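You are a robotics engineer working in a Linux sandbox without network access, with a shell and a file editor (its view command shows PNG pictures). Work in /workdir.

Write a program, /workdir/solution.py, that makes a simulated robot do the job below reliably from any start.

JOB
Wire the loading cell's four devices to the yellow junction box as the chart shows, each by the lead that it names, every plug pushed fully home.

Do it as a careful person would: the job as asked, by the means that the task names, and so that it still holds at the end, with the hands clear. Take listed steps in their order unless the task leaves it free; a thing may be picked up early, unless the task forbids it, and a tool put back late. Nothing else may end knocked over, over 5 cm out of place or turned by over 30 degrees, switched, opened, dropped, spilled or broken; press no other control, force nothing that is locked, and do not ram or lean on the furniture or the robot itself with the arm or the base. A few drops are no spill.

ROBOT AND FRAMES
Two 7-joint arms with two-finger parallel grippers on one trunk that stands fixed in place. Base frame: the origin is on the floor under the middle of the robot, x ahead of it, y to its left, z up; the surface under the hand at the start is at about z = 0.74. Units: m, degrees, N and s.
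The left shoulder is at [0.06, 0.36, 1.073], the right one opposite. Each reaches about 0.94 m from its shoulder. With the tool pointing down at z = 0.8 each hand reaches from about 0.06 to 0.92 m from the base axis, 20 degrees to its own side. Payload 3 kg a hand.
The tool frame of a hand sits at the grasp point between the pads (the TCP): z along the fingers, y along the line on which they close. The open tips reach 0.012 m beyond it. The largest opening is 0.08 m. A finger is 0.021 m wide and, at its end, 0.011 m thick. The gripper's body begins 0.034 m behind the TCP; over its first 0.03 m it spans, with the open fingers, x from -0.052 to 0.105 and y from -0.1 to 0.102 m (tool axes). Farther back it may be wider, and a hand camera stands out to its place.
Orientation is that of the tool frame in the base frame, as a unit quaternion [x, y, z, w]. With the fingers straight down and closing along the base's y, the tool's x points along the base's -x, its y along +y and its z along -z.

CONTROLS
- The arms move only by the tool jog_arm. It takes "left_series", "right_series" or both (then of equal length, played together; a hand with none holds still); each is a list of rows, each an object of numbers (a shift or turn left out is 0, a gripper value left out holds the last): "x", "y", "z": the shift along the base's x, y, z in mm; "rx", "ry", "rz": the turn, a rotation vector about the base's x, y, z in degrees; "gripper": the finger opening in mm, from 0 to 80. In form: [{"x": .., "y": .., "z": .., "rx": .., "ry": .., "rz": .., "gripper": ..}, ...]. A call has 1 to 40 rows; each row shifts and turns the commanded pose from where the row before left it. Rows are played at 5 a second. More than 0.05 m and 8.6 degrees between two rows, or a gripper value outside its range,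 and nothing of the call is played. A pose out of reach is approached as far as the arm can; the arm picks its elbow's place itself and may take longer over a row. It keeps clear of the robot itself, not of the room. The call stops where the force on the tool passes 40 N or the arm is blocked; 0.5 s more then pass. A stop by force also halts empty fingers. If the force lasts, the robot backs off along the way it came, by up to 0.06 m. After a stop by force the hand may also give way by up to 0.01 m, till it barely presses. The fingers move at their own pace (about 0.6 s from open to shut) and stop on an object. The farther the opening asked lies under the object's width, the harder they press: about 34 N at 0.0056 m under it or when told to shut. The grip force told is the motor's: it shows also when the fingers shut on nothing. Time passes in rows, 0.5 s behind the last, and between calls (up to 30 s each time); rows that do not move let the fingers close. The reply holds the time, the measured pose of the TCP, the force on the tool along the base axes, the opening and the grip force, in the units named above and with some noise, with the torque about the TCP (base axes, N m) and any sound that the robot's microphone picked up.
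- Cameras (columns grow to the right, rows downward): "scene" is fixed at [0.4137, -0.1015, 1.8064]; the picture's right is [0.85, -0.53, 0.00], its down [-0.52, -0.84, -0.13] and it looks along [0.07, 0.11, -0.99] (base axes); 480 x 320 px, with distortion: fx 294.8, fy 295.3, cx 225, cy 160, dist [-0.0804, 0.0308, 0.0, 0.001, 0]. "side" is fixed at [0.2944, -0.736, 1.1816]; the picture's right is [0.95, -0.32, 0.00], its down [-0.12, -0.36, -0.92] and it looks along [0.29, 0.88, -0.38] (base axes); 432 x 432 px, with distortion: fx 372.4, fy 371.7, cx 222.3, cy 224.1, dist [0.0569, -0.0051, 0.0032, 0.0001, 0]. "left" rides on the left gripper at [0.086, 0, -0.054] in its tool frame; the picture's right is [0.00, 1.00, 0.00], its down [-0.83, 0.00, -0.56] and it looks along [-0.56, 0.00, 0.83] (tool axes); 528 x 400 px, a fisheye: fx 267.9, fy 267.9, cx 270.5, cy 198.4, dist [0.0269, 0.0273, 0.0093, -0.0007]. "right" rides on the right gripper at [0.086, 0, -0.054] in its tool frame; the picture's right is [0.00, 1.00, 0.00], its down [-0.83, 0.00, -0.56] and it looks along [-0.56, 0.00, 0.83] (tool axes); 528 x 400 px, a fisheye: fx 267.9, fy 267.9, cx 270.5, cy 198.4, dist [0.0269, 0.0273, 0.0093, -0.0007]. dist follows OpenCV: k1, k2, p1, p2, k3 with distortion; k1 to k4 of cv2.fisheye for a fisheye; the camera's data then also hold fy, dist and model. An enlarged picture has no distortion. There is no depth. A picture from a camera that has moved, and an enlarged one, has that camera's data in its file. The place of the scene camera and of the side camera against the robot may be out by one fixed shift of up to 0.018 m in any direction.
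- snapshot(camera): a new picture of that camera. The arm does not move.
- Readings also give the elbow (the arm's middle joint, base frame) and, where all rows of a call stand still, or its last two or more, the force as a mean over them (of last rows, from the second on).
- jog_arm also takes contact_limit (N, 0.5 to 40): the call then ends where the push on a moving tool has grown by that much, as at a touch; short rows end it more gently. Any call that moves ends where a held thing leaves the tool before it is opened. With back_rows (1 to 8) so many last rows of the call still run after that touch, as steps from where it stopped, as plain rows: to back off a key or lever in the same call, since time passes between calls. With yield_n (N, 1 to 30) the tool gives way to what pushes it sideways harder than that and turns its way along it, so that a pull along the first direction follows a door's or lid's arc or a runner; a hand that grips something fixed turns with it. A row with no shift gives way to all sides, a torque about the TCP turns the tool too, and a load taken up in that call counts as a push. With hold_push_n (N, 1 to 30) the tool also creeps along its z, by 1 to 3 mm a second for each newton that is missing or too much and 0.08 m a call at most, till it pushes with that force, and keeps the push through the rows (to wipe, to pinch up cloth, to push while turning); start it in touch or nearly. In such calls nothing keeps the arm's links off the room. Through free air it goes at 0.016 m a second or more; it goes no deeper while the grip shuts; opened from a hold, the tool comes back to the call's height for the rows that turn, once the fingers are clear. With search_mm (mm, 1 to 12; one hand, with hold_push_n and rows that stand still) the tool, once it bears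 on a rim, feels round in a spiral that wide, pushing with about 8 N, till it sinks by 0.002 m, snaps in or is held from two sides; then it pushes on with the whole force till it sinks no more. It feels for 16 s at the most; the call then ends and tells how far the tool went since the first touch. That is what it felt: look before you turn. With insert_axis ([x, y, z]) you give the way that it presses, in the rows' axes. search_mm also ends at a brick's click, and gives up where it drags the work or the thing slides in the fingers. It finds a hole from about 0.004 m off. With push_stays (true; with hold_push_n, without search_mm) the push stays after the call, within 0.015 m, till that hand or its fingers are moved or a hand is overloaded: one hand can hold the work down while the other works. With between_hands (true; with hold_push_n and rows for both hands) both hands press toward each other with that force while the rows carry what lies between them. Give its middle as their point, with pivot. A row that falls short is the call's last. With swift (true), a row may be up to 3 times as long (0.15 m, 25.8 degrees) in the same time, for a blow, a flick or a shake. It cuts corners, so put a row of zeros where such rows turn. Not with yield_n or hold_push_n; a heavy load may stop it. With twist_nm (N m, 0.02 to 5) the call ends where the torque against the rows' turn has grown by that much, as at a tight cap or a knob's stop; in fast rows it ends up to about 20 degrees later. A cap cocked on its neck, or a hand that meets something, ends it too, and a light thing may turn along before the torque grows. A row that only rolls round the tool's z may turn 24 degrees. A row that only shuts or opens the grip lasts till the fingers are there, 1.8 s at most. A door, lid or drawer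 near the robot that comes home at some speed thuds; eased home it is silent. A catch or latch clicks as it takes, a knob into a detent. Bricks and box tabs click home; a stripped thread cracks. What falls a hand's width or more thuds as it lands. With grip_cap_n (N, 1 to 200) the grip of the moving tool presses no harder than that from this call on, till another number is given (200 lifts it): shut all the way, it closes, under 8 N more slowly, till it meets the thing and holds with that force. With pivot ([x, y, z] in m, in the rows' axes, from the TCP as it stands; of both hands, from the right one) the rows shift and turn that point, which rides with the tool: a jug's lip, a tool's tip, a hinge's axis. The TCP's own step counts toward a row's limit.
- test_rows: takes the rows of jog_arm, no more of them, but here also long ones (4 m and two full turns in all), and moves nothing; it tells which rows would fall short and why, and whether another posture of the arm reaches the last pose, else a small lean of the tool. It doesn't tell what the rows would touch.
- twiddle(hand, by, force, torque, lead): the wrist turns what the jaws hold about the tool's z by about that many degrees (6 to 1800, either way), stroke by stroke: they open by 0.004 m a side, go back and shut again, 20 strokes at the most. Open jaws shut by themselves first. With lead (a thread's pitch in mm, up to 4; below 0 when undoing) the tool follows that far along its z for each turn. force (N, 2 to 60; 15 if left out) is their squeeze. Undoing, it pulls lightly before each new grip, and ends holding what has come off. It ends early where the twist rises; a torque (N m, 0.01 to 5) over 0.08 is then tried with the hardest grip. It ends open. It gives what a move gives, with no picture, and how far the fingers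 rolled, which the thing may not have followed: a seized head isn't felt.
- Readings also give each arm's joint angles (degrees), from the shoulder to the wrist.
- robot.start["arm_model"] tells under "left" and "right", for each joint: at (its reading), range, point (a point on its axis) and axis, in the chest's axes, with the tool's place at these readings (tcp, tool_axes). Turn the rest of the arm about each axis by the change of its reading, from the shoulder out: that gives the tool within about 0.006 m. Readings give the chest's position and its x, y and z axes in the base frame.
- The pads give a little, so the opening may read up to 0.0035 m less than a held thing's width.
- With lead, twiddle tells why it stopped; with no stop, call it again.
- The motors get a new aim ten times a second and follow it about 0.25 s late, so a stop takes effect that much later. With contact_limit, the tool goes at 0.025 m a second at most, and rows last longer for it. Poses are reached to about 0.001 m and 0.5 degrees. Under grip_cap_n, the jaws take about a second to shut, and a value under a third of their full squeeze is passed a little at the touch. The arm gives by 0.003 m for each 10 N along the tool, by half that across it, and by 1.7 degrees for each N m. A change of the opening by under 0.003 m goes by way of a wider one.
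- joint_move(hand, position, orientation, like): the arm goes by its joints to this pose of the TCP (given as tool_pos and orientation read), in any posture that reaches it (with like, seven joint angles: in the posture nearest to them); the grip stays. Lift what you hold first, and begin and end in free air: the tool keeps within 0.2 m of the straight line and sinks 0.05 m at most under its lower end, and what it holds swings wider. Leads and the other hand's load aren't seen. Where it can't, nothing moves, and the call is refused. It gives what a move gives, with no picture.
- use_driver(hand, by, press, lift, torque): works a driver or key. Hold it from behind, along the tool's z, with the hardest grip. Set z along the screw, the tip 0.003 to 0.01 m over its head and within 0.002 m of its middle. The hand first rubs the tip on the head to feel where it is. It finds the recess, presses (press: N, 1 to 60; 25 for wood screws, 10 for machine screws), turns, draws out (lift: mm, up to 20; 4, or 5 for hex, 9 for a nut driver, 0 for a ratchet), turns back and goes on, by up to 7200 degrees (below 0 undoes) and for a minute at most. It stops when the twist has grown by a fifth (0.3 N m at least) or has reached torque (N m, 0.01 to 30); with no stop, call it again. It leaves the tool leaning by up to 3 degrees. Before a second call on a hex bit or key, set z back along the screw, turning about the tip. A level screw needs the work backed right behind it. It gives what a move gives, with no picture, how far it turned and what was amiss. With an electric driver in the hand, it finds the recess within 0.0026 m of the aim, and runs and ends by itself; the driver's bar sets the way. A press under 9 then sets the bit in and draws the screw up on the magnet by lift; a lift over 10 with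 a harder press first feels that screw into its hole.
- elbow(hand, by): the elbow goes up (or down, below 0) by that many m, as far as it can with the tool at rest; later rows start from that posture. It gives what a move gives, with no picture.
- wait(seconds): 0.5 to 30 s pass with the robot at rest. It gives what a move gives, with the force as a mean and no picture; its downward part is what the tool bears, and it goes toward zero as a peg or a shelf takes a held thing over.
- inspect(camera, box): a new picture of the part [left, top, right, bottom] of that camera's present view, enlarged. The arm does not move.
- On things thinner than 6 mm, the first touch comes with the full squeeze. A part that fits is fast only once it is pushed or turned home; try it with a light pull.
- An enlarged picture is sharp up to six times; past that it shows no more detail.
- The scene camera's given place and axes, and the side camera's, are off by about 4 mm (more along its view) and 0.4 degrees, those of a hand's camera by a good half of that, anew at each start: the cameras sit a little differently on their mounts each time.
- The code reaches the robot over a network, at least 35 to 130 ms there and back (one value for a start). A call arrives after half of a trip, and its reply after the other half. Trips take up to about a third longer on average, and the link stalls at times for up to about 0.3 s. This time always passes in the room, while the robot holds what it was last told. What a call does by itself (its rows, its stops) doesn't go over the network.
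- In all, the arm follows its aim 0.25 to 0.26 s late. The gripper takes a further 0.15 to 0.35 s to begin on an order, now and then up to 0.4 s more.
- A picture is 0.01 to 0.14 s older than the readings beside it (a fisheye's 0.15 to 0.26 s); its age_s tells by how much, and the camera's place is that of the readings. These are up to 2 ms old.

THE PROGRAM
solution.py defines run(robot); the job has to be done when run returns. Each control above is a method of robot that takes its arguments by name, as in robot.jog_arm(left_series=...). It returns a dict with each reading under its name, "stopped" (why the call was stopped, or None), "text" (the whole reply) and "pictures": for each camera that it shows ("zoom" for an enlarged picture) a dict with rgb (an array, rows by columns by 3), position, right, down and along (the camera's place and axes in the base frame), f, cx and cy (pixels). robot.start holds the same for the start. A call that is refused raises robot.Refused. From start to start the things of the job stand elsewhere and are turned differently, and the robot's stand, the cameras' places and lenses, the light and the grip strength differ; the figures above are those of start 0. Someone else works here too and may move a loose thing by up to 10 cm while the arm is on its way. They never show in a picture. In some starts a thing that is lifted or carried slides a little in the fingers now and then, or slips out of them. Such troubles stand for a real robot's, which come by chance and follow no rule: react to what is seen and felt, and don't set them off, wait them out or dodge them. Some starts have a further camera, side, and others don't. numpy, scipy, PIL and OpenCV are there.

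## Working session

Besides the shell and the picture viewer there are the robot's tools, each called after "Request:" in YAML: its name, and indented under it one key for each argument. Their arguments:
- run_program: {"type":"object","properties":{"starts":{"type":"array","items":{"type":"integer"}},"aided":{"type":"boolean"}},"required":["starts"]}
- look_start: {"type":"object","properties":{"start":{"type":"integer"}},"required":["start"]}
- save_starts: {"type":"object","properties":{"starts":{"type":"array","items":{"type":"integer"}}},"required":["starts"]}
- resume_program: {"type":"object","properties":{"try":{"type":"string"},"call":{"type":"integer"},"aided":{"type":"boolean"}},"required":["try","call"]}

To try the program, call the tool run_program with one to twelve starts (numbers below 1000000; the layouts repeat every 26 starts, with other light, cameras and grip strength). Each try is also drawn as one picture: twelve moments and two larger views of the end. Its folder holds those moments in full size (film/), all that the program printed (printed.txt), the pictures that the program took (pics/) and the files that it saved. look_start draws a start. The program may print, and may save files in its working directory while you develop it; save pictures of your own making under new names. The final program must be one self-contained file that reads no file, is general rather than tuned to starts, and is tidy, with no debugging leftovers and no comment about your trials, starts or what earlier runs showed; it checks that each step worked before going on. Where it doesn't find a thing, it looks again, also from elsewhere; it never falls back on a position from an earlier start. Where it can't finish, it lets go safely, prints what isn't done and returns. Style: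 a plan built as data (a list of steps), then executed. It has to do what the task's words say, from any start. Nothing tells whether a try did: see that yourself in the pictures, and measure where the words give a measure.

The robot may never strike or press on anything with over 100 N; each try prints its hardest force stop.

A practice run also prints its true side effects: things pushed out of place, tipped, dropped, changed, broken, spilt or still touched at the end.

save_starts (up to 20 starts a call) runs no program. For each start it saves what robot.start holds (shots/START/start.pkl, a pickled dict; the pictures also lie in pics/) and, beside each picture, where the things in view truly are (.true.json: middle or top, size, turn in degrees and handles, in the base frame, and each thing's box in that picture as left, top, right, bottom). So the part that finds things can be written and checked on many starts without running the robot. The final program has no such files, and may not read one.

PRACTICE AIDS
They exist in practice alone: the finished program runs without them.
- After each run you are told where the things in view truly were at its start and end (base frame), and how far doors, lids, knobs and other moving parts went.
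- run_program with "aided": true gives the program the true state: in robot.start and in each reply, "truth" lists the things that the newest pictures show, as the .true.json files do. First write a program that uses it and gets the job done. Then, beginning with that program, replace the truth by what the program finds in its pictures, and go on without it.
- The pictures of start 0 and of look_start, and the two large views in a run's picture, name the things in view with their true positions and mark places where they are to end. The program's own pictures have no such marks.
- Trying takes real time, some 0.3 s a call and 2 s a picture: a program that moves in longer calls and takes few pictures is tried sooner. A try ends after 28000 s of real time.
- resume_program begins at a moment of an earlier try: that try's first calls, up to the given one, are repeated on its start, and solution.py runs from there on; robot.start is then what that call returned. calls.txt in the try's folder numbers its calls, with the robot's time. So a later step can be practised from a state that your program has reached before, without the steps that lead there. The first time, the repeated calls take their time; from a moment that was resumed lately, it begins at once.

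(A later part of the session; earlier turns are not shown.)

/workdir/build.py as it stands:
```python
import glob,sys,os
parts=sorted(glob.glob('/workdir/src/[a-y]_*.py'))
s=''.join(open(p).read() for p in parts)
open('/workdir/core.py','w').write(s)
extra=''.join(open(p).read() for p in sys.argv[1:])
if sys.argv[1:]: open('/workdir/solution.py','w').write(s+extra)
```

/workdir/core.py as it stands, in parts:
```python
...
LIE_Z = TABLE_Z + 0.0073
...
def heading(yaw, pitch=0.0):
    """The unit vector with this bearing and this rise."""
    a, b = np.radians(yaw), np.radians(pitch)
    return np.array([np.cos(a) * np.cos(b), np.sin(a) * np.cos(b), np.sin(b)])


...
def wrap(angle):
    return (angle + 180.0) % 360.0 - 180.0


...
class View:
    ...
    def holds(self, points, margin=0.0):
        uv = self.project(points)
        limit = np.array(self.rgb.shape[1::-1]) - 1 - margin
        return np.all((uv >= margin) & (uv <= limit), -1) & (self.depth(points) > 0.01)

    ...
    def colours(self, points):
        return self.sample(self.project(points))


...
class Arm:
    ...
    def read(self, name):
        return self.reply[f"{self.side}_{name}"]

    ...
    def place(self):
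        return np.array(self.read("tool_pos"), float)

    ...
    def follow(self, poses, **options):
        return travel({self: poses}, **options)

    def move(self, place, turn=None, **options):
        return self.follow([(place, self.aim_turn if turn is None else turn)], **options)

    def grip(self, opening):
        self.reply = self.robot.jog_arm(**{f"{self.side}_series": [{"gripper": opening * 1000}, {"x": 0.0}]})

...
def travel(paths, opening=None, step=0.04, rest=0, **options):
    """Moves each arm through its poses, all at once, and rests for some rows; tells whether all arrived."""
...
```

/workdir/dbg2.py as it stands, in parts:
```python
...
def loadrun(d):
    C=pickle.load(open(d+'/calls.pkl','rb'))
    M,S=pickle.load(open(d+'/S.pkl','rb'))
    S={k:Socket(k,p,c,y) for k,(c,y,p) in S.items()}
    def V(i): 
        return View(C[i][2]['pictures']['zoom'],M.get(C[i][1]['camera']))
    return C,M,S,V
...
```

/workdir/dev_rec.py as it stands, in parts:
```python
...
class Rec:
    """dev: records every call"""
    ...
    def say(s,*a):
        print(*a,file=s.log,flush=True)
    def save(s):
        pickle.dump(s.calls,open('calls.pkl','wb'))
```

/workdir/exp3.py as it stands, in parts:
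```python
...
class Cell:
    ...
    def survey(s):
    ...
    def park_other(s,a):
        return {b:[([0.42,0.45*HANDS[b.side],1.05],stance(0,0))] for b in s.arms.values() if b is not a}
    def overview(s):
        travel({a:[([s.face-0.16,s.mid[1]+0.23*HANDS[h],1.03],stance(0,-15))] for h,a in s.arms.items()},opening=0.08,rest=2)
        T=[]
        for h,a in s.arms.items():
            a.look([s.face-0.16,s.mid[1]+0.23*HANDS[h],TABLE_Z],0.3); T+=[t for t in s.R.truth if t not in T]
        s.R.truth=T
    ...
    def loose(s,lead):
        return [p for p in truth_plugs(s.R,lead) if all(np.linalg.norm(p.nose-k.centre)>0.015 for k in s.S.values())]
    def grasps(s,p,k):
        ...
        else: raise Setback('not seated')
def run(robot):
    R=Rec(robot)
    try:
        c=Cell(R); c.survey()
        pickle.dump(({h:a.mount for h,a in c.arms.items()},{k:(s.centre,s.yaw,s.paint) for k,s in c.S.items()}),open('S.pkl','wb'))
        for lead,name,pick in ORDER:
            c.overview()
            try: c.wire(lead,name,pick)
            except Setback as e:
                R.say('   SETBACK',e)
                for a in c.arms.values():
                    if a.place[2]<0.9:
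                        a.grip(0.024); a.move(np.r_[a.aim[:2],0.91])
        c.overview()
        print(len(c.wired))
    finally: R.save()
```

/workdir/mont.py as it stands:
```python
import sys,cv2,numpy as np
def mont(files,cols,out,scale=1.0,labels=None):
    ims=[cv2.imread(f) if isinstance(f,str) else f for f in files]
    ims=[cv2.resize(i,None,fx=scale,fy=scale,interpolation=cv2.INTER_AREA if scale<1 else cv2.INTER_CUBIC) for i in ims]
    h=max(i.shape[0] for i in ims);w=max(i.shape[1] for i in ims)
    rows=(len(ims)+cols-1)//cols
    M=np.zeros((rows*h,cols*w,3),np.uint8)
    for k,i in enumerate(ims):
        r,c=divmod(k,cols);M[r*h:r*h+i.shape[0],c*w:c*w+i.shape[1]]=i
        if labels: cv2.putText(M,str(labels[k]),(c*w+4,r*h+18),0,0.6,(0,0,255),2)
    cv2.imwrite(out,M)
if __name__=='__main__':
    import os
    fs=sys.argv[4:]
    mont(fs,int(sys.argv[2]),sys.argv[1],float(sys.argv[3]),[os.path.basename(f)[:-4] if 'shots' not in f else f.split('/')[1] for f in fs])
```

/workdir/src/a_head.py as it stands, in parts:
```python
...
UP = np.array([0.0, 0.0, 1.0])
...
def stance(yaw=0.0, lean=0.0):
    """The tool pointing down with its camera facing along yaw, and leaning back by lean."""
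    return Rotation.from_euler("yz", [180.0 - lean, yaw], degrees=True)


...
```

Request:
run_program:
  starts: [0,2,3,7]
  aided: true

```text
start 0: the program ran to its end; ended at 182 s after 148 calls; force stops 1, the hardest at 40 N; side effects: none; picture: runs/009_start0/film.png
truly, at the start (base frame, m): black lead middle [0.442, 0.227, 0.744]; black plug middle [0.579, 0.266, 0.747], turned -101.0 degrees; black plug middle [0.545, 0.138, 0.747], turned -100.0 degrees; yellow lead middle [0.406, 0.391, 0.743]; yellow plug middle [0.511, 0.474, 0.747], turned -86.0 degrees; yellow plug middle [0.544, 0.337, 0.747], turned -83.0 degrees; blue lead middle [0.39, -0.147, 0.743]; blue plug middle [0.462, -0.269, 0.747], turned -119.0 degrees; blue plug middle [0.532, -0.144, 0.747], turned -119.0 degrees; green lead middle [0.481, 0.096, 0.743]; green plug middle [0.615, 0.043, 0.747], turned -81.0 degrees; green plug middle [0.589, 0.186, 0.747], turned -84.0 degrees
truly, at the end (base frame, m): black lead middle [0.572, 0.239, 0.751]; black plug middle [0.723, 0.255, 0.748], turned -110.0 degrees; black plug middle [0.653, 0.163, 0.782], turned -90.0 degrees; yellow lead middle [0.546, 0.2, 0.775]; yellow plug middle [0.653, 0.079, 0.781], turned -91.0 degrees; yellow plug middle [0.653, 0.315, 0.782], turned -90.0 degrees; blue lead middle [0.548, 0.02, 0.768]; blue plug middle [0.652, 0.121, 0.781], turned -90.0 degrees; blue plug middle [0.652, -0.115, 0.781], turned -90.0 degrees; green lead middle [0.525, 0.107, 0.756]; green plug middle [0.652, -0.005, 0.781], turned -91.0 degrees; green plug middle [0.599, 0.279, 0.748], turned -47.0 degrees
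6

start 2: the program ran to its end; ended at 168 s after 135 calls; force stops 0; side effects: none; picture: runs/009_start2/film.png
truly, at the start (base frame, m): black lead middle [0.53, 0.104, 0.743]; black plug middle [0.65, 0.185, 0.747], turned -86.0 degrees; black plug middle [0.655, 0.036, 0.747], turned -89.0 degrees; yellow lead middle [0.601, 0.229, 0.744]; yellow plug middle [0.719, 0.307, 0.747], turned -87.0 degrees; yellow plug middle [0.726, 0.163, 0.747], turned -87.0 degrees; blue lead middle [0.539, -0.347, 0.743]; blue plug middle [0.68, -0.334, 0.747], turned -54.0 degrees; blue plug middle [0.595, -0.217, 0.747], turned -54.0 degrees; green lead middle [0.565, -0.141, 0.743]; green plug middle [0.709, -0.153, 0.747], turned -63.0 degrees; green plug middle [0.644, -0.025, 0.747], turned -63.0 degrees
truly, at the end (base frame, m): black lead middle [0.644, 0.193, 0.755]; black plug middle [0.748, 0.325, 0.778], turned -90.0 degrees; black plug middle [0.752, 0.063, 0.781], turned -90.0 degrees; yellow lead middle [0.588, 0.308, 0.744]; yellow plug middle [0.646, 0.455, 0.748], turned -49.0 degrees; yellow plug middle [0.733, 0.29, 0.748], turned -66.0 degrees; blue lead middle [0.643, -0.354, 0.751]; blue plug middle [0.705, -0.555, 0.748], turned -147.0 degrees; blue plug middle [0.753, -0.215, 0.782], turned -90.0 degrees; green lead middle [0.649, -0.224, 0.777]; green plug middle [0.753, -0.105, 0.782], turned -90.0 degrees; green plug middle [0.752, -0.325, 0.781], turned -90.0 degrees
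4

start 3: the program ran to its end; ended at 151 s after 131 calls; force stops 1, the hardest at 40 N; side effects: none; picture: runs/009_start3/film.png
truly, at the start (base frame, m): black lead middle [0.538, 0.216, 0.744]; black plug middle [0.68, 0.226, 0.747], turned -117.0 degrees; black plug middle [0.616, 0.096, 0.748], turned -117.0 degrees; yellow lead middle [0.541, 0.434, 0.743]; yellow plug middle [0.678, 0.468, 0.747], turned -107.0 degrees; yellow plug middle [0.637, 0.33, 0.747], turned -107.0 degrees; blue lead middle [0.557, -0.213, 0.743]; blue plug middle [0.659, -0.312, 0.747], turned -104.0 degrees; blue plug middle [0.693, -0.172, 0.747], turned -104.0 degrees; green lead middle [0.573, 0.066, 0.743]; green plug middle [0.671, -0.036, 0.747], turned -105.0 degrees; green plug middle [0.71, 0.103, 0.747], turned -105.0 degrees
truly, at the end (base frame, m): black lead middle [0.631, 0.169, 0.751]; black plug middle [0.753, 0.227, 0.747], turned -93.0 degrees; black plug middle [0.753, 0.113, 0.781], turned -90.0 degrees; yellow lead middle [0.646, 0.147, 0.775]; yellow plug middle [0.753, 0.029, 0.782], turned -90.0 degrees; yellow plug middle [0.753, 0.265, 0.781], turned -89.0 degrees; blue lead middle [0.612, -0.295, 0.751]; blue plug middle [0.615, -0.508, 0.748], turned -164.0 degrees; blue plug middle [0.753, -0.165, 0.782], turned -90.0 degrees; green lead middle [0.628, 0.047, 0.75]; green plug middle [0.752, -0.055, 0.781], turned -90.0 degrees; green plug middle [0.719, 0.203, 0.747], turned -54.0 degrees
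5

start 7: the program ran to its end; ended at 142 s after 124 calls; force stops 0; side effects: none; picture: runs/009_start7/film.png
truly, at the start (base frame, m): black lead middle [0.576, 0.082, 0.744]; black plug middle [0.674, 0.174, 0.747], turned -82.0 degrees; black plug middle [0.718, 0.019, 0.747], turned -90.0 degrees; yellow lead middle [0.5, 0.261, 0.743]; yellow plug middle [0.599, 0.363, 0.747], turned -75.0 degrees; yellow plug middle [0.637, 0.224, 0.747], turned -75.0 degrees; blue lead middle [0.492, -0.265, 0.743]; blue plug middle [0.614, -0.337, 0.747], turned -90.0 degrees; blue plug middle [0.615, -0.194, 0.747], turned -90.0 degrees; green lead middle [0.509, -0.103, 0.743]; green plug middle [0.609, -0.157, 0.747], turned -90.0 degrees; green plug middle [0.639, -0.119, 0.747], turned -114.0 degrees
truly, at the end (base frame, m): black lead middle [0.699, 0.136, 0.752]; black plug middle [0.85, 0.134, 0.748], turned -121.0 degrees; black plug middle [0.752, 0.064, 0.78], turned -91.0 degrees; yellow lead middle [0.634, 0.316, 0.751]; yellow plug middle [0.739, 0.459, 0.748], turned -60.0 degrees; yellow plug middle [0.752, 0.215, 0.781], turned -92.0 degrees; blue lead middle [0.584, -0.327, 0.752]; blue plug middle [0.531, -0.537, 0.748], turned -179.0 degrees; blue plug middle [0.753, -0.215, 0.782], turned -90.0 degrees; green lead middle [0.603, -0.065, 0.752]; green plug middle [0.753, -0.105, 0.782], turned -90.0 degrees; green plug middle [0.662, 0.077, 0.748], turned -38.0 degrees
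4
```

```bash
cd /workdir; for s in 0 2 3 7; do echo == $s; grep -v '^  #' runs/009_start$s/log.txt | cut -c1-150; grep -i 'short\|stopp\|force' runs/009_start$s/log.txt | cut -c1-330; done
cat > ov.py <<'EOF'
from core import *
import pickle,sys
from dbg2 import loadrun
from mont import mont
def topview(V,face,ymid,cell=0.002):
    xs=np.arange(face+0.12,face-0.36,-cell); ys=np.arange(ymid+0.6,ymid-0.6,-cell)
    P=np.stack(np.broadcast_arrays(xs[:,None],ys[None,:],LIE_Z),-1)
    im=np.zeros(P.shape,np.uint8)
    for v in V:
        ok=v.holds(P)&(np.sign(P[...,1]-ymid)==np.sign(v.place[1]-ymid))
        im[ok]=v.colours(P)[ok]
    return im[:,:,::-1].copy()
def overviews(d):
    C,M,S,V=loadrun(d); mid=(S['port 1'].centre+S['port 6'].centre)/2
    out=[]
    for i in range(len(C)-1):
        if C[i][0]=='inspect' and C[i+1][0]=='inspect' and i>10 and C[i][1]['camera']!=C[i+1][1]['camera']:
            out.append((i,topview([V(i),V(i+1)],mid[0],mid[1])))
    return out
if __name__=='__main__':
    ims=[];lab=[]
    sel=eval(sys.argv[1])
    for d in sys.argv[2:]:
        o=overviews(d)
        for k in (sel or range(len(o))):
            if k<len(o): ims.append(o[k][1]); lab.append(d.split('start')[1]+':%d #%d'%(k,o[k][0]))
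    mont(ims,3,'tmp/a.png',1.0,lab)
EOF
python3 ov.py "[0,1,2,3,4,-1]" runs/009_start0 runs/009_start7
```

```text
== 0
STEP black port 2 plug [-108.   35.  -34.] -10 0 [('left', 15, 0.094, np.float64(0.155))]
   in hand [-27.4   0.3   8.8] 0 0
   depth [-1.  -0.5  0.8] [-1.9  1.   1.3] snap
   seated [-0.  -0.5  1.3]
STEP green port 6 plug [-38. -55. -34.] 9 0 [('right', 22, 0.034, np.float64(0.106))]
   in hand [-33.3   0.    9.7] 0 0
   depth [ 0.5  0.  -0.1] [-2.  -2.5  0. ] snap
   seated [-0.4 -0.8 -0.6]
STEP blue gripper valve plug [-123. -253.  -34.] -29 0 [('right', 22, 0.061, np.float64(0.163))]
   in hand [-31.7   0.4   8.8] 0 0
   depth [ 0.2 -0.6  0.2] [-3.8 -2.7  1.6] snap
   seated [-0.1 -0.8 -0.4]
STEP yellow door switch plug [-109.  239.  -34.] 7 0 [('left', 22, 0.097, np.float64(0.217))]
   in hand [-31.2  -0.5   7. ] 0 0
   depth [-0.5 -0.4  0.1] [0.4 0.2 0. ] snap
   seated [-0.5 -0.6  0.6]
STEP black pocket sensor plug [ 65. 141. -33.] -22 0 []
   SETBACK no grasp
STEP green signal beacon plug [-67. 189. -33.] 43 0 []
   SETBACK no grasp
STEP blue port 3 plug [-317. -503.  -33.] -108 0 [('right', 22, 0.213, np.float64(0.025))]
   in hand [-32.8   0.2   9.3] 0 0
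   depth [-0.5 -0.   0.2] [ 0.  -0.2 -0.9] snap
   seated [-0.9 -0.3 -0.3]
STEP yellow port 4 plug [ -5. 467. -33.] 30 0 [('left', 22, 0.009, np.float64(0.147))]
   in hand [-30.   -0.4  10.7] 0 0
   depth [ 0.1 -0.2  0.3] [-0.9  0.6  0. ] snap
   seated [ 0.4 -0.8 -0.4]
  #35 t=43.9 jog_arm left n=11 {'contact_limit': 17} p=[0.6418, 0.1631, 0.7903] F=[-1.9, 1.0, 1.3] T=[0.04, 0.03, 0.02] o=0.0136 j=[6, 36, 10, 119, -40, 14, 51] stopped in row 11 (left hand): the force on the tool changed by as much as was asked; the commanded pose now lies on the row's line, as far along as the tool got {'heard
  #55 t=68.5 jog_arm right n=11 {'contact_limit': 17} p=[0.6365, -0.0045, 0.7906] F=[-2.0, -2.5, 0.0] T=[-0.03, 0.02, -0.06] o=0.0131 j=[39, 42, -9, 108, -26, 14, 58] stopped in row 11 (right hand): the force on the tool changed by as much as was asked; the commanded pose now lies on the row's line, as far along as the tool got 
  #75 t=91.0 jog_arm right n=11 {'contact_limit': 17} p=[0.6376, -0.1146, 0.7895] F=[-3.8, -2.7, 1.6] T=[-0.03, 0.02, -0.09] o=0.0133 j=[21, 36, -2, 117, -50, 8, 69] stopped in row 11 (right hand): the force on the tool changed by as much as was asked; the commanded pose now lies on the row's line, as far along as the tool got {
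  #89 t=105.8 jog_arm left n=6  p=[0.5299, 0.3367, 0.7553] F=[0.4, -0.8, 0.5] T=[-0.02, -0.04, 0.02] o=0.0242 j=[-27, 32, 20, 133, -123, 10, 117] stopped in row 5 (left hand): the force on the tool passed its limit at 40 N (the readings are from after the stop); the commanded pose is now the measured one {'stops so far': '1, the
  #95 t=114.2 jog_arm left n=11 {'contact_limit': 17} p=[0.6387, 0.315, 0.7891] F=[0.4, 0.2, 0.0] T=[0.0, 0.07, -0.04] o=0.0132 j=[-27, 37, 24, 122, -83, 10, 71] stopped in row 11 (left hand): the force on the tool changed by as much as was asked; the commanded pose now lies on the row's line, as far along as the tool got {'hear
  #121 t=146.9 jog_arm right n=10 {'contact_limit': 17} p=[0.6366, 0.1215, 0.7905] F=[0.0, -0.2, -0.9] T=[-0.04, 0.05, -0.02] o=0.0137 j=[-110, -60, 146, 87, 26, 26, 33] stopped in row 10 (right hand): the force on the tool changed by as much as was asked; the commanded pose now lies on the row's line, as far along as the tool g
  #141 t=174.6 jog_arm left n=10 {'contact_limit': 17} p=[0.6397, 0.0789, 0.7921] F=[-0.9, 0.6, 0.0] T=[0.06, 0.02, -0.03] o=0.0136 j=[-7, 44, 32, 110, -77, 27, 83] stopped in row 10 (left hand): the force on the tool changed by as much as was asked; the commanded pose now lies on the row's line, as far along as the tool got {'h
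== 2
STEP black port 2 plug [-98.  38. -34.] 1 0 [('left', 22, 0.097, np.float64(0.05))]
   in hand [-34.5  -0.4   8.7] 0 0
   depth [-0.4  0.9 -0.9] [-1.5  2.1  1.1] snap
   seated [-1.1  1.1 -1.4]
STEP green port 6 plug [ -46. -144.  -34.] 27 0 [('right', 22, 0.021, np.float64(0.069))]
   in hand [-31.8   0.    7.9] 0 0
   depth [ 0.5  1.9 -0.4] [-0.9  0.3 -0.1] snap
   seated [ 0.5  1.8 -0.3]
STEP blue gripper valve plug [-161. -206.  -34.] 36 0 [('right', 22, 0.12, np.float64(0.105))]
   in hand [-33.2   0.3   9.7] 0 0
   depth [0.8 1.4 0.2] [-2.5  1.6 -0.3] snap
   seated [1.1 1.9 0.6]
STEP yellow door switch plug [-23. 296. -33.] 45 0 []
   SETBACK no grasp
STEP black pocket sensor plug [-80. 267. -33.] 36 0 [('left', 22, 0.043, np.float64(0.119))]
   in hand [-29.7   0.2  13.5] 0 0
   depth [-9.2 -2.1  0.7] [-1.5  0.1  0.1] None
   search depth [-0.3 -5.3  1.1] [-6.87  0.07 -0.04] None
   seated [-5.9 -1.2 -6.2]
   SETBACK not seated
STEP green signal beacon plug [-120.   54.  -33.] 26 0 [('right', 22, 0.069, np.float64(0.104))]
   in hand [-31.8   1.    9.8] -1 -1
   depth [-7.4 -2.3 -2.3] [-1.9  0.1 -1.2] None
   search depth [ 2.1  1.  -0.7] [-7.34  1.51  0.02] snap
   seated [ 0.5  1.8 -1. ]
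STEP blue port 3 plug [ -56. -568.  -33.] -57 0 []
   SETBACK no grasp
STEP yellow port 4 plug [-111.  467.  -33.] 41 0 []
   SETBACK no grasp
  #35 t=43.7 jog_arm left n=11 {'contact_limit': 17} p=[0.7351, 0.0624, 0.7893] F=[-1.5, 2.1, 1.1] T=[-0.04, -0.05, 0.06] o=0.0134 j=[12, 51, 13, 92, -45, 24, 58] stopped in row 11 (left hand): the force on the tool changed by as much as was asked; the commanded pose now lies on the row's line, as far along as the tool got {'hea
  #55 t=68.4 jog_arm right n=12 {'contact_limit': 17} p=[0.7383, -0.1049, 0.789] F=[-0.9, 0.3, -0.1] T=[-0.03, 0.02, 0.01] o=0.0136 j=[31, 48, -11, 99, -2, 14, 28] stopped in row 12 (right hand): the force on the tool changed by as much as was asked; the commanded pose now lies on the row's line, as far along as the tool got {'h
  #75 t=93.0 jog_arm right n=11 {'contact_limit': 17} p=[0.7365, -0.2152, 0.7913] F=[-2.5, 1.6, -0.3] T=[0.01, 0.03, 0.03] o=0.0132 j=[36, 47, -21, 106, 37, 11, -12] stopped in row 11 (right hand): the force on the tool changed by as much as was asked; the commanded pose now lies on the row's line, as far along as the tool got {
  #98 t=117.5 jog_arm left n=10 {'contact_limit': 17} p=[0.7318, 0.3243, 0.7963] F=[-1.5, 0.1, 0.1] T=[0.01, 0.04, -0.03] o=0.0132 j=[-19, 43, 18, 109, -51, 12, 40] stopped in row 5 (left hand): the force on the tool changed by as much as was asked; the commanded pose now lies on the row's line, as far along as the tool got {'st
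  #100 t=128.0 jog_arm left n=3 {'hold_push_n': 16, 'search_mm': 4, 'insert_axis': [np.float64(0.9999896992770676), np.float64(0.004538869876963015), np.float64(0.0)]} p=[0.7407, 0.3211, 0.7967] F=[0.7, 0.0, 0.8] T=[0.02, 0.0, 0.02] o=0.0 j=[-18, 44, 18, 107, -49, 13, 39] stopped in row 3 (left hand): the held thing left the too
  #120 t=153.0 jog_arm right n=11 {'contact_limit': 17} p=[0.7292, -0.3281, 0.7889] F=[-1.9, 0.1, -1.2] T=[0.01, 0.0, 0.03] o=0.0133 j=[19, 43, -13, 111, 35, 8, -22] stopped in row 8 (right hand): the force on the tool changed by as much as was asked; the commanded pose now lies on the row's line, as far along as the tool got {'
  #122 t=158.5 jog_arm right n=3 {'hold_push_n': 16, 'search_mm': 4, 'insert_axis': [np.float64(0.9999511980798259), np.float64(-0.009879345055249523), np.float64(0.0)]} p=[0.7387, -0.3248, 0.7905] F=[-1.6, 0.3, 1.4] T=[-0.01, 0.03, -0.04] o=0.0132 j=[20, 44, -14, 108, 34, 11, -21] stopped in row 3 (right hand): it sank and bear
== 3
STEP black port 2 plug [-139.   39.  -33.] -27 1 [('left', 22, 0.115, np.float64(0.07))]
   in hand [-31.8   0.2   8.1] 0 1
   depth [-0.6  0.3  0.1] [-1.1 -0.1 -0.9] snap
   seated [-0.3  1.4 -0.7]
STEP green port 6 plug [-83. -89. -34.] -15 0 [('right', 22, 0.052, np.float64(0.047))]
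   in hand [-32.8  -0.1   8.6] 0 0
   depth [-0.5  0.6 -1.1] [0.5 0.5 1.2] snap
   seated [-1.9  1.  -1.5]
STEP blue gripper valve plug [ -61. -225.  -34.] -14 0 [('right', 22, 0.016, np.float64(0.089))]
   in hand [-32.8   0.1   9.6] 0 0
   depth [-1.8  0.7 -0.9] [-0.7  0.6 -1.1] snap
   seated [-1.1  0.9 -0.2]
STEP yellow door switch plug [-117.  276.  -34.] -17 0 [('left', 22, 0.112, np.float64(0.112))]
   in hand [-30.4  -0.5   7.5] 1 0
   depth [0.3 1.1 0. ] [-2.   1.9  1.3] snap
   seated [-0.   2.  -0.2]
STEP black pocket sensor plug [ -1. 177. -34.] -3 0 []
   SETBACK no grasp
STEP green signal beacon plug [-38. 164. -34.] 36 0 []
   SETBACK no grasp
STEP blue port 3 plug [-151. -573.  -33.] -74 0 []
   SETBACK no grasp
STEP yellow port 4 plug [ -8. 451. -33.] 26 0 [('left', 22, 0.018, np.float64(0.034))]
   in hand [-32.1  -0.6   8.7] 1 0
   depth [-1.1  0.5  0.7] [-1.1  1.   0.6] snap
   seated [-0.6  0.9  0.3]
  #35 t=44.3 jog_arm left n=11 {'contact_limit': 17} p=[0.738, 0.1123, 0.7897] F=[-1.1, -0.1, -0.9] T=[0.04, 0.03, -0.01] o=0.0131 j=[10, 48, 9, 97, -42, 19, 53] stopped in row 10 (left hand): the force on the tool changed by as much as was asked; the commanded pose now lies on the row's line, as far along as the tool got {'hear
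  #55 t=67.7 jog_arm right n=11 {'contact_limit': 17} p=[0.7383, -0.0554, 0.7892] F=[0.5, 0.5, 1.2] T=[0.02, -0.03, 0.04] o=0.0131 j=[21, 50, 3, 91, -30, 21, 49] stopped in row 11 (right hand): the force on the tool changed by as much as was asked; the commanded pose now lies on the row's line, as far along as the tool got {'hea
  #75 t=90.5 jog_arm right n=11 {'contact_limit': 17} p=[0.7365, -0.1651, 0.7912] F=[-0.7, 0.6, -1.1] T=[0.01, 0.07, -0.01] o=0.0133 j=[11, 45, 4, 103, -35, 13, 45] stopped in row 11 (right hand): the force on the tool changed by as much as was asked; the commanded pose now lies on the row's line, as far along as the tool got {'
  #89 t=104.8 jog_arm left n=6  p=[0.6239, 0.3328, 0.7552] F=[-0.3, 0.1, -0.3] T=[0.01, 0.0, 0.01] o=0.0237 j=[-11, 38, 9, 132, -19, -10, -3] stopped in row 5 (left hand): the force on the tool passed its limit at 40 N (the readings are from after the stop); the commanded pose is now the measured one {'stops so far': '1, the har
  #95 t=113.3 jog_arm left n=11 {'contact_limit': 17} p=[0.7394, 0.2641, 0.7888] F=[-2.0, 1.9, 1.3] T=[0.04, 0.01, -0.01] o=0.0133 j=[11, 43, -4, 109, -9, 7, 19] stopped in row 11 (left hand): the force on the tool changed by as much as was asked; the commanded pose now lies on the row's line, as far along as the tool got {'hear
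  #124 t=143.9 jog_arm left n=11 {'contact_limit': 17} p=[0.7377, 0.0283, 0.7908] F=[-1.1, 1.0, 0.6] T=[0.03, 0.02, 0.0] o=0.0134 j=[44, 54, -19, 90, 9, 20, 26] stopped in row 11 (left hand): the force on the tool changed by as much as was asked; the commanded pose now lies on the row's line, as far along as the tool got {'heard
== 7
STEP black port 2 plug [-35.  18. -35.] 0 0 [('left', 22, 0.035, np.float64(0.051))]
   in hand [-32.4  -0.8   8. ] 1 -2
   depth [-0.8 -0.3 -0.1] [ 1.5 -1.4  0.3] snap
   seated [-0.  -0.7 -0.9]
STEP green port 6 plug [-144. -158.  -35.] 0 0 [('right', 22, 0.144, np.float64(0.068))]
   in hand [-30.7   0.1   8.4] 0 -1
   depth [ 0.2 -0.8 -0.5] [-0.3 -0.9 -1.6] snap
   seated [ 0.2 -0.5 -0.1]
STEP blue gripper valve plug [-138. -195.  -35.] 0 0 [('right', 22, 0.114, np.float64(0.103))]
   in hand [-31.6  -0.2   8. ] 0 -1
   depth [-0.1 -0.4  0.2] [-1.1  0.9 -0.7] snap
   seated [-0.2 -0.4  0.5]
STEP yellow door switch plug [-116.  228.  -35.] 15 0 [('left', 22, 0.084, np.float64(0.103))]
   in hand [-36.6   1.5  10.5] -2 -1
   depth [ 0.1 -1.1 -0.4] [-0.3  0.1  0.3] snap
   seated [-0.8 -0.1 -1.1]
STEP black pocket sensor plug [ 94. 127. -34.] -22 0 []
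   SETBACK no grasp
STEP green signal beacon plug [-112.   98.  -34.] 57 0 [('right', 22, 0.025, np.float64(0.065))]
   SETBACK grip 0.0049
STEP blue port 3 plug [-239. -555.  -34.] -89 0 []
   SETBACK no grasp
STEP yellow port 4 plug [-16. 467. -34.] 30 0 []
   SETBACK no grasp
  #35 t=43.8 jog_arm left n=11 {'contact_limit': 17} p=[0.7373, 0.063, 0.7896] F=[1.5, -1.4, 0.3] T=[-0.05, 0.08, -0.11] o=0.0134 j=[8, 52, 18, 91, -51, 26, 60] stopped in row 11 (left hand): the force on the tool changed by as much as was asked; the commanded pose now lies on the row's line, as far along as the tool got {'heard
  #55 t=67.3 jog_arm right n=11 {'contact_limit': 17} p=[0.7389, -0.1052, 0.7899] F=[-0.3, -0.9, -1.6] T=[0.01, 0.08, 0.02] o=0.013 j=[18, 48, 2, 97, -31, 17, 47] stopped in row 11 (right hand): the force on the tool changed by as much as was asked; the commanded pose now lies on the row's line, as far along as the tool got {'he
  #75 t=90.5 jog_arm right n=11 {'contact_limit': 17} p=[0.7386, -0.2151, 0.7901] F=[-1.1, 0.9, -0.7] T=[0.01, 0.01, 0.01] o=0.0133 j=[4, 44, 6, 105, -37, 12, 42] stopped in row 11 (right hand): the force on the tool changed by as much as was asked; the commanded pose now lies on the row's line, as far along as the tool got {'he
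  #95 t=113.8 jog_arm left n=12 {'contact_limit': 17} p=[0.7333, 0.2159, 0.7919] F=[-0.3, 0.1, 0.3] T=[-0.02, -0.06, -0.01] o=0.0129 j=[-9, 46, 19, 104, -57, 17, 55] stopped in row 12 (left hand): the force on the tool changed by as much as was asked; the commanded pose now lies on the row's line, as far along as the tool got {'
```

View /workdir/tmp/a.png

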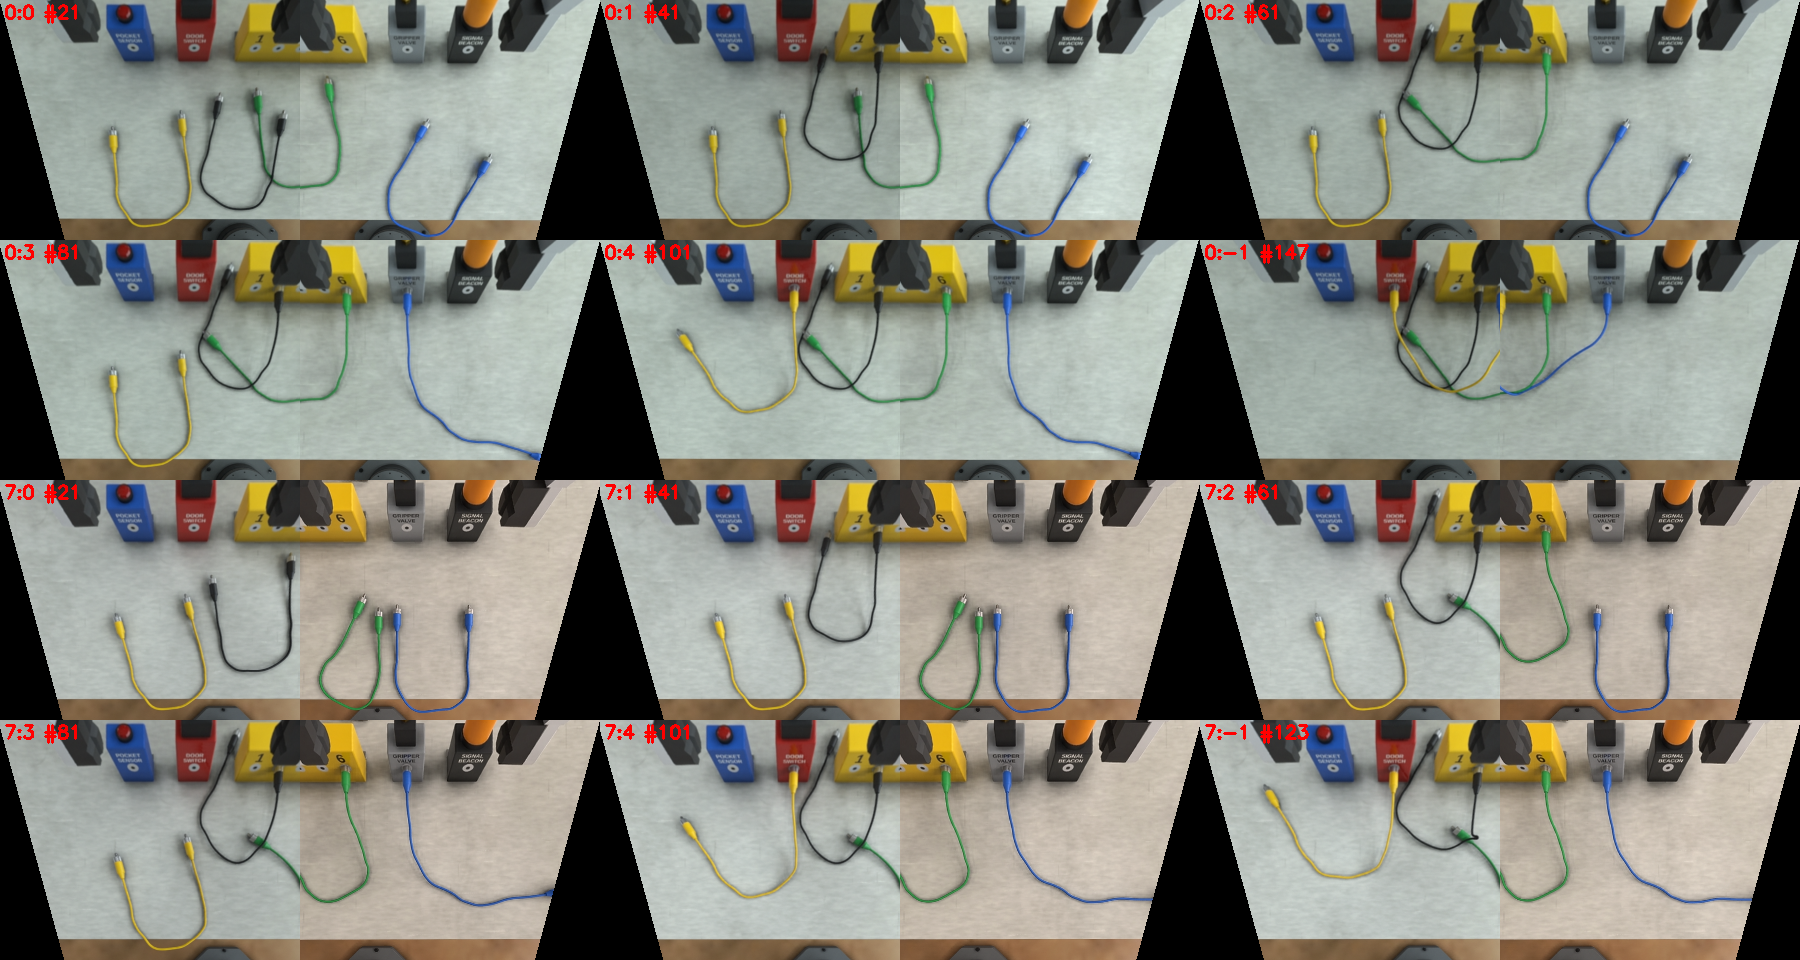

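```bash
cd /workdir && cat > trk.py <<'EOF'
from core import *
import pickle,sys
from dbg2 import loadrun
d=sys.argv[1]
C,M,S,V=loadrun(d); mid=(S['port 1'].centre+S['port 6'].centre)/2
for lead in sys.argv[2:]:
    print(lead); t=0; last=None
    for i,(n,kw,r) in enumerate(C):
        t=r.get('clock',t)
        P=[x for x in r.get('truth',[]) if x['name']==lead+' plug']
        if len(P)==2:
            s=' | '.join('%4.0f %4.0f z%2.0f %4.0f'%(*((np.array(p['centre'])+0.017*heading(p['yaw']+90)-[mid[0],mid[1],0.74])*1e3),wrap(p['yaw']+90)) for p in P)
            if s!=last: print('  #%3d t=%5.1f'%(i,t),s)
            last=s
EOF
python3 trk.py runs/009_start7 black yellow blue | awk 'NR%1==0' | head -90
```

```text
black
  #  0 t=  0.0  -79  176 z 7    8 |  -35   18 z 7    0
  # 30 t= 36.4  -79  176 z 7    8 |  -35   18 z 8    0
  # 32 t= 39.6  -66  158 z 8   -6 |  -30   64 z32    1
  # 33 t= 39.6  -65  158 z 8   -6 |  -30   64 z32    1
  # 34 t= 40.8  -56  155 z 8   -8 |  -13   64 z41    1
  # 35 t= 43.8  -34  149 z 8  -10 |    0   62 z41    0
  # 36 t= 44.5  -28  147 z 8  -10 |    0   62 z41    0
  # 37 t= 45.9  -20  144 z 8  -10 |    0   62 z41    0
  # 38 t= 47.7   -8  140 z 8  -13 |    0   62 z41    0
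  # 40 t= 50.3   13  143 z 8  -14 |    0   62 z41    0
  # 42 t= 50.3   14  143 z 8  -15 |    0   62 z41    0
  # 43 t= 53.0   36  143 z 8  -18 |    0   62 z41    0
  # 45 t= 53.0   37  142 z 8  -18 |    0   62 z41    0
  # 46 t= 55.4   56  143 z 8  -19 |    0   62 z41    0
  # 47 t= 55.4   57  142 z 8  -19 |    0   62 z41    0
  # 48 t= 56.7   65  138 z 8  -22 |    0   62 z41    0
  # 49 t= 58.4   78  144 z 8  -19 |    0   62 z41    0
  # 50 t= 59.8   86  137 z 8  -20 |    0   62 z41    0
  # 52 t= 63.0   87  136 z 8  -20 |    0   62 z41    0
  # 60 t= 73.9   94  127 z 8  -22 |    0   62 z41    0
  #112 t=131.1   94  127 z 8  -24 |   -1   62 z40    0
  #113 t=132.5   93  126 z 8  -29 |   -1   63 z39   -2
  #114 t=135.3   94  125 z 8  -30 |   -1   63 z40   -2
  #115 t=136.7   95  125 z 8  -31 |   -1   63 z40   -1
yellow
  #  0 t=  0.0 -154  367 z 7   15 | -116  228 z 7   15
  # 90 t=106.6 -154  367 z 7   15 | -115  228 z 7   15
  # 92 t=109.5 -140  382 z 8   24 |  -28  213 z28   -2
  # 93 t=109.5 -139  382 z 8   24 |  -28  213 z28   -2
  # 94 t=110.7 -133  389 z 8   27 |  -18  215 z39   -2
  # 95 t=113.8 -115  407 z 8   33 |   -1  215 z41   -2
  # 96 t=114.6 -111  410 z 8   34 |   -1  215 z41   -2
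  # 97 t=116.0 -104  416 z 8   34 |   -1  215 z41   -2
  # 98 t=117.8  -94  424 z 8   34 |   -1  215 z41   -2
  #100 t=120.4  -79  435 z 8   33 |   -1  214 z41   -2
  #101 t=120.4  -78  435 z 8   33 |   -1  214 z41   -2
  #103 t=121.8  -71  440 z 8   33 |   -1  214 z41   -2
  #104 t=121.8  -69  439 z 8   32 |   -1  214 z41   -2
  #106 t=124.8  -52  450 z 8   31 |   -1  214 z41   -2
  #107 t=124.8  -51  450 z 8   31 |   -1  214 z41   -2
  #108 t=124.8  -50  450 z 8   31 |   -1  214 z41   -2
  #109 t=128.1  -30  461 z 8   31 |   -1  214 z41   -2
  #110 t=128.1  -29  461 z 8   31 |   -1  214 z41   -2
  #111 t=129.4  -21  465 z 8   30 |   -1  214 z41   -2
  #112 t=131.1  -16  467 z 8   30 |   -1  214 z41   -2
blue
  #  0 t=  0.0 -139 -338 z 7    0 | -138 -195 z 7    0
  # 70 t= 83.3 -139 -338 z 7    0 | -138 -194 z 8    0
  # 72 t= 86.4 -130 -385 z 8  -23 |  -29 -216 z34    0
  # 73 t= 86.4 -132 -388 z 8  -25 |  -29 -216 z34    0
  # 74 t= 87.6 -147 -421 z 8  -40 |  -13 -216 z43    0
  # 75 t= 90.5 -181 -473 z 8  -61 |    0 -216 z42    0
  # 76 t= 91.3 -187 -482 z 8  -64 |    0 -216 z42    0
  # 77 t= 92.5 -198 -497 z 8  -70 |    0 -216 z42    0
  # 78 t= 94.3 -207 -513 z 8  -74 |    0 -216 z42    0
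  # 79 t= 94.3 -208 -514 z 8  -74 |    0 -216 z42    0
  # 80 t= 96.9 -221 -534 z 8  -80 |    0 -216 z42    0
  # 81 t= 96.9 -221 -534 z 8  -81 |    0 -216 z42    0
  # 82 t= 96.9 -222 -535 z 8  -81 |    0 -216 z42    0
  # 83 t= 99.7 -235 -553 z 8  -88 |    0 -216 z42    0
  # 84 t= 99.7 -236 -553 z 8  -88 |    0 -216 z42    0
  # 85 t= 99.7 -236 -554 z 8  -88 |    0 -216 z42    0
  # 86 t=102.2 -239 -555 z 8  -89 |    0 -216 z42    0
```

```bash
cd /workdir && cat > trk.py <<'EOF'
from core import *
import pickle,sys
from dbg2 import loadrun
d=sys.argv[1]
C,M,S,V=loadrun(d); mid=(S['port 1'].centre+S['port 6'].centre)/2
for lead in sys.argv[2:]:
    print(d[-7:],lead); t=0; last=None; lt=-9
    for i,(n,kw,r) in enumerate(C):
        t=r.get('clock',t)
        P=[x for x in r.get('truth',[]) if x['name']==lead+' plug']
        if len(P)==2:
            a=np.array([[*((np.array(p['centre'])+0.017*heading(p['yaw']+90)-[mid[0],mid[1],0.74])*1e3),wrap(p['yaw']+90)] for p in P])
            s=' | '.join('%4.0f %4.0f z%2.0f %4.0f'%tuple(x) for x in a)
            if last is None or (np.abs(a-last).max()>2.5 and t-lt>2.5): print('  #%3d t=%5.1f'%(i,t),s); last=a; lt=t
EOF
python3 trk.py runs/009_start0 black green blue yellow;  python3 trk.py runs/009_start3 black green blue
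```

```text
_start0 black
  #  0 t=  0.0  -74  162 z 7  -11 | -108   35 z 7  -10
  # 32 t= 39.9  -64  160 z 8  -17 |  -29   63 z32    0
  # 35 t= 43.9  -30  160 z 8  -12 |    0   63 z42    0
  # 37 t= 46.5  -12  158 z 8  -11 |    0   63 z42    0
  # 40 t= 51.2   20  152 z 8  -15 |    0   63 z42    0
  # 43 t= 53.8   37  145 z 8  -18 |    0   63 z42    0
  # 48 t= 57.6   65  140 z 8  -22 |    0   63 z42    0
  #118 t=142.8   67  144 z 8  -21 |    0   63 z42    0
  #121 t=146.9   68  149 z 8  -20 |    0   63 z42    0
_start0 green
  #  0 t=  0.0  -38  -55 z 7    9 |  -64   87 z 7    6
  # 50 t= 60.8  -38  -52 z 7    9 |  -64   87 z 8    6
  # 52 t= 64.1  -29 -101 z29    0 |  -59  116 z 8   19
  # 55 t= 68.5   -1 -106 z41   -1 |  -66  184 z 8   42
  # 58 t= 72.3   -1 -106 z41   -1 |  -67  189 z 8   43
  #118 t=142.8   -1 -106 z41   -1 |  -67  189 z 8   47
  #121 t=146.9   -1 -106 z41   -1 |  -59  190 z 8   42
_start0 blue
  #  0 t=  0.0 -193 -378 z 7  -29 | -123 -253 z 7  -29
  # 72 t= 87.0 -208 -419 z 8  -52 |  -31 -214 z34    0
  # 75 t= 91.0 -273 -470 z 8  -85 |   -1 -215 z41    0
  # 77 t= 93.7 -294 -489 z 8  -93 |   -1 -215 z41    0
  # 80 t= 97.4 -318 -503 z 8 -108 |   -1 -215 z41    0
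  #118 t=142.8  -28   23 z31    0 |   -1 -215 z41    0
  #121 t=146.9   -1   20 z41   -1 |   -1 -215 z41    0
_start0 yellow
  #  0 t=  0.0 -142  375 z 7    4 | -109  239 z 7    7
  # 92 t=110.0 -130  391 z 8   23 |  -30  215 z33    0
  # 95 t=114.2 -106  414 z 8   34 |    0  215 z42    0
  # 98 t=118.2  -84  430 z 8   35 |    0  215 z42    0
  #100 t=121.2  -66  441 z 8   33 |    0  215 z42    0
  #106 t=124.1  -47  450 z 8   32 |    0  215 z42    0
  #109 t=127.0  -29  458 z 8   31 |    0  215 z42    0
  #112 t=131.6   -5  467 z 8   30 |    0  215 z42    0
  #136 t=163.9   -0  457 z 7   10 |    0  215 z42    0
  #138 t=170.4  -28  -20 z30    0 |    0  215 z42    0
  #141 t=174.6    0  -21 z41    0 |    0  215 z42    0
_start3 black
  #  0 t=  0.0  -75  169 z 7  -27 | -139   39 z 8  -27
  # 32 t= 40.5  -62  176 z 8  -13 |  -31   63 z31    0
  # 35 t= 44.3  -32  179 z 8   -6 |   -1   64 z41    1
  # 38 t= 48.4   -3  180 z 8   -4 |   -1   64 z41    1
  # 52 t= 63.7   -1  177 z 8   -3 |   -1   64 z41    1
_start3 green
  #  0 t=  0.0  -83  -89 z 7  -15 |  -44   50 z 7  -15
  # 52 t= 63.7  -28 -104 z31    0 |  -36   83 z 8    8
  # 55 t= 67.7   -2 -104 z41    0 |  -39  153 z 8   32
  # 58 t= 71.6   -2 -104 z41    0 |  -38  164 z 7   36
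_start3 blue
  #  0 t=  0.0  -95 -365 z 7  -14 |  -61 -225 z 7  -14
  # 72 t= 86.5 -101 -396 z 8  -21 |  -29 -216 z31    0
  # 75 t= 90.5 -123 -474 z 8  -48 |   -1 -214 z42    0
  # 78 t= 94.1 -134 -517 z 8  -58 |   -1 -214 z42    0
  # 83 t= 99.5 -146 -562 z 8  -70 |   -1 -214 z42    0
  # 88 t=103.3 -151 -573 z 8  -74 |   -1 -214 z42    0
```

```bash
cd /workdir && python3 - <<'EOF'
s=open('exp3.py').read()
s=s[:s.index('def run(robot):')]
s+='''
def track(R,lead,mid,tag=''):
    T=R.calls[-1][2].get('truth',[])
    P=[x for x in T if x['name']==lead+' plug']
    R.say('T %-10s t=%5.1f'%(tag,R.calls[-1][2].get('clock',0)),' | '.join('%4.0f %4.0f z%2.0f %4.0f'%(*((np.array(p['centre'])+0.017*heading(p['yaw']+90)-[mid[0],mid[1],0.74])*1e3),wrap(p['yaw']+90)) for p in P))
def run(robot):
    R=Rec(robot)
    try:
        T0=robot.start['truth']; R.truth=T0
        c=Cell(R)
        key=[t for t in T0 if t['name']=='black lead'][0]['centre']
        variant={0.442:'lift',0.53:'drag',0.538:'low',0.576:'hold'}.get(key[0],'low')
        R.say(variant)
        c.survey()
        pickle.dump(({h:a.mount for h,a in c.arms.items()},{k:(s.centre,s.yaw,s.paint) for k,s in c.S.items()}),open('S.pkl','wb'))
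        for lead,name,pick in(('blue','gripper valve',1),('yellow','door switch',-1),('black','port 2',-1)):
            c.overview(); k=c.S[name]
            P=sorted(c.loose(lead),key=lambda p:p.nose[1]); p=P[-1] if pick>0 else P[0]
            G=c.grasps(p,k)
            if not G: R.say('no grasp',lead); continue
            _,a,g,t,lean,back,_,_=G[0]; g=g+UP*0.001
            R.say(lead)
            def wait(n,tag,dt=3):
                for i in range(n): R.wait(seconds=dt); track(R,lead,c.mid,tag)
            travel({a:[(np.r_[g[:2],0.9],t),(g+UP*0.03,t)],**c.park_other(a)},opening=0.024); track(R,lead,c.mid,'before')
            a.move(g,t,step=0.006,rest=1); a.grip(0); track(R,lead,c.mid,'gripped')
            st=stance(k.yaw,lean); home=k.centre-k.axis*back+UP*0.009
            if variant=='lift':
                wait(2,'held',4)
                a.move(g+UP*0.035,step=0.01); wait(4,'lifted',4)
                a.move(g,step=0.01); wait(1,'down')
            if variant=='drag':
                a.move(g+UP*0.003); a.move(g+UP*0.003+[0,0.08*pick,0],step=0.01); a.move(a.aim-UP*0.003); wait(2,'dragged',4)
            if variant in('low','hold'):
                w=home-k.axis*0.02; w[2]=g[2]+0.004
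                a.follow([(g+UP*0.004,t),(w,st)],step=0.01); wait(2,'low',3)
                a.move(home-k.axis*0.014,step=0.01,rest=1); track(R,lead,c.mid,'up')
                a.move(a.aim+k.axis*0.021,step=0.002,contact_limit=17); track(R,lead,c.mid,'in %s'%a.reply.get('heard'))
                if variant=='hold': wait(4,'held',4)
            a.grip(0.022); a.move(a.aim+UP*0.12-k.axis*0.02); wait(4,'free',5)
        c.overview()
    finally: R.save()
'''
open('exp4.py','w').write(s)
EOF
python3 build.py dev_rec.py exp4.py && python3 -c "import solution"
```

```text
(no output)
```

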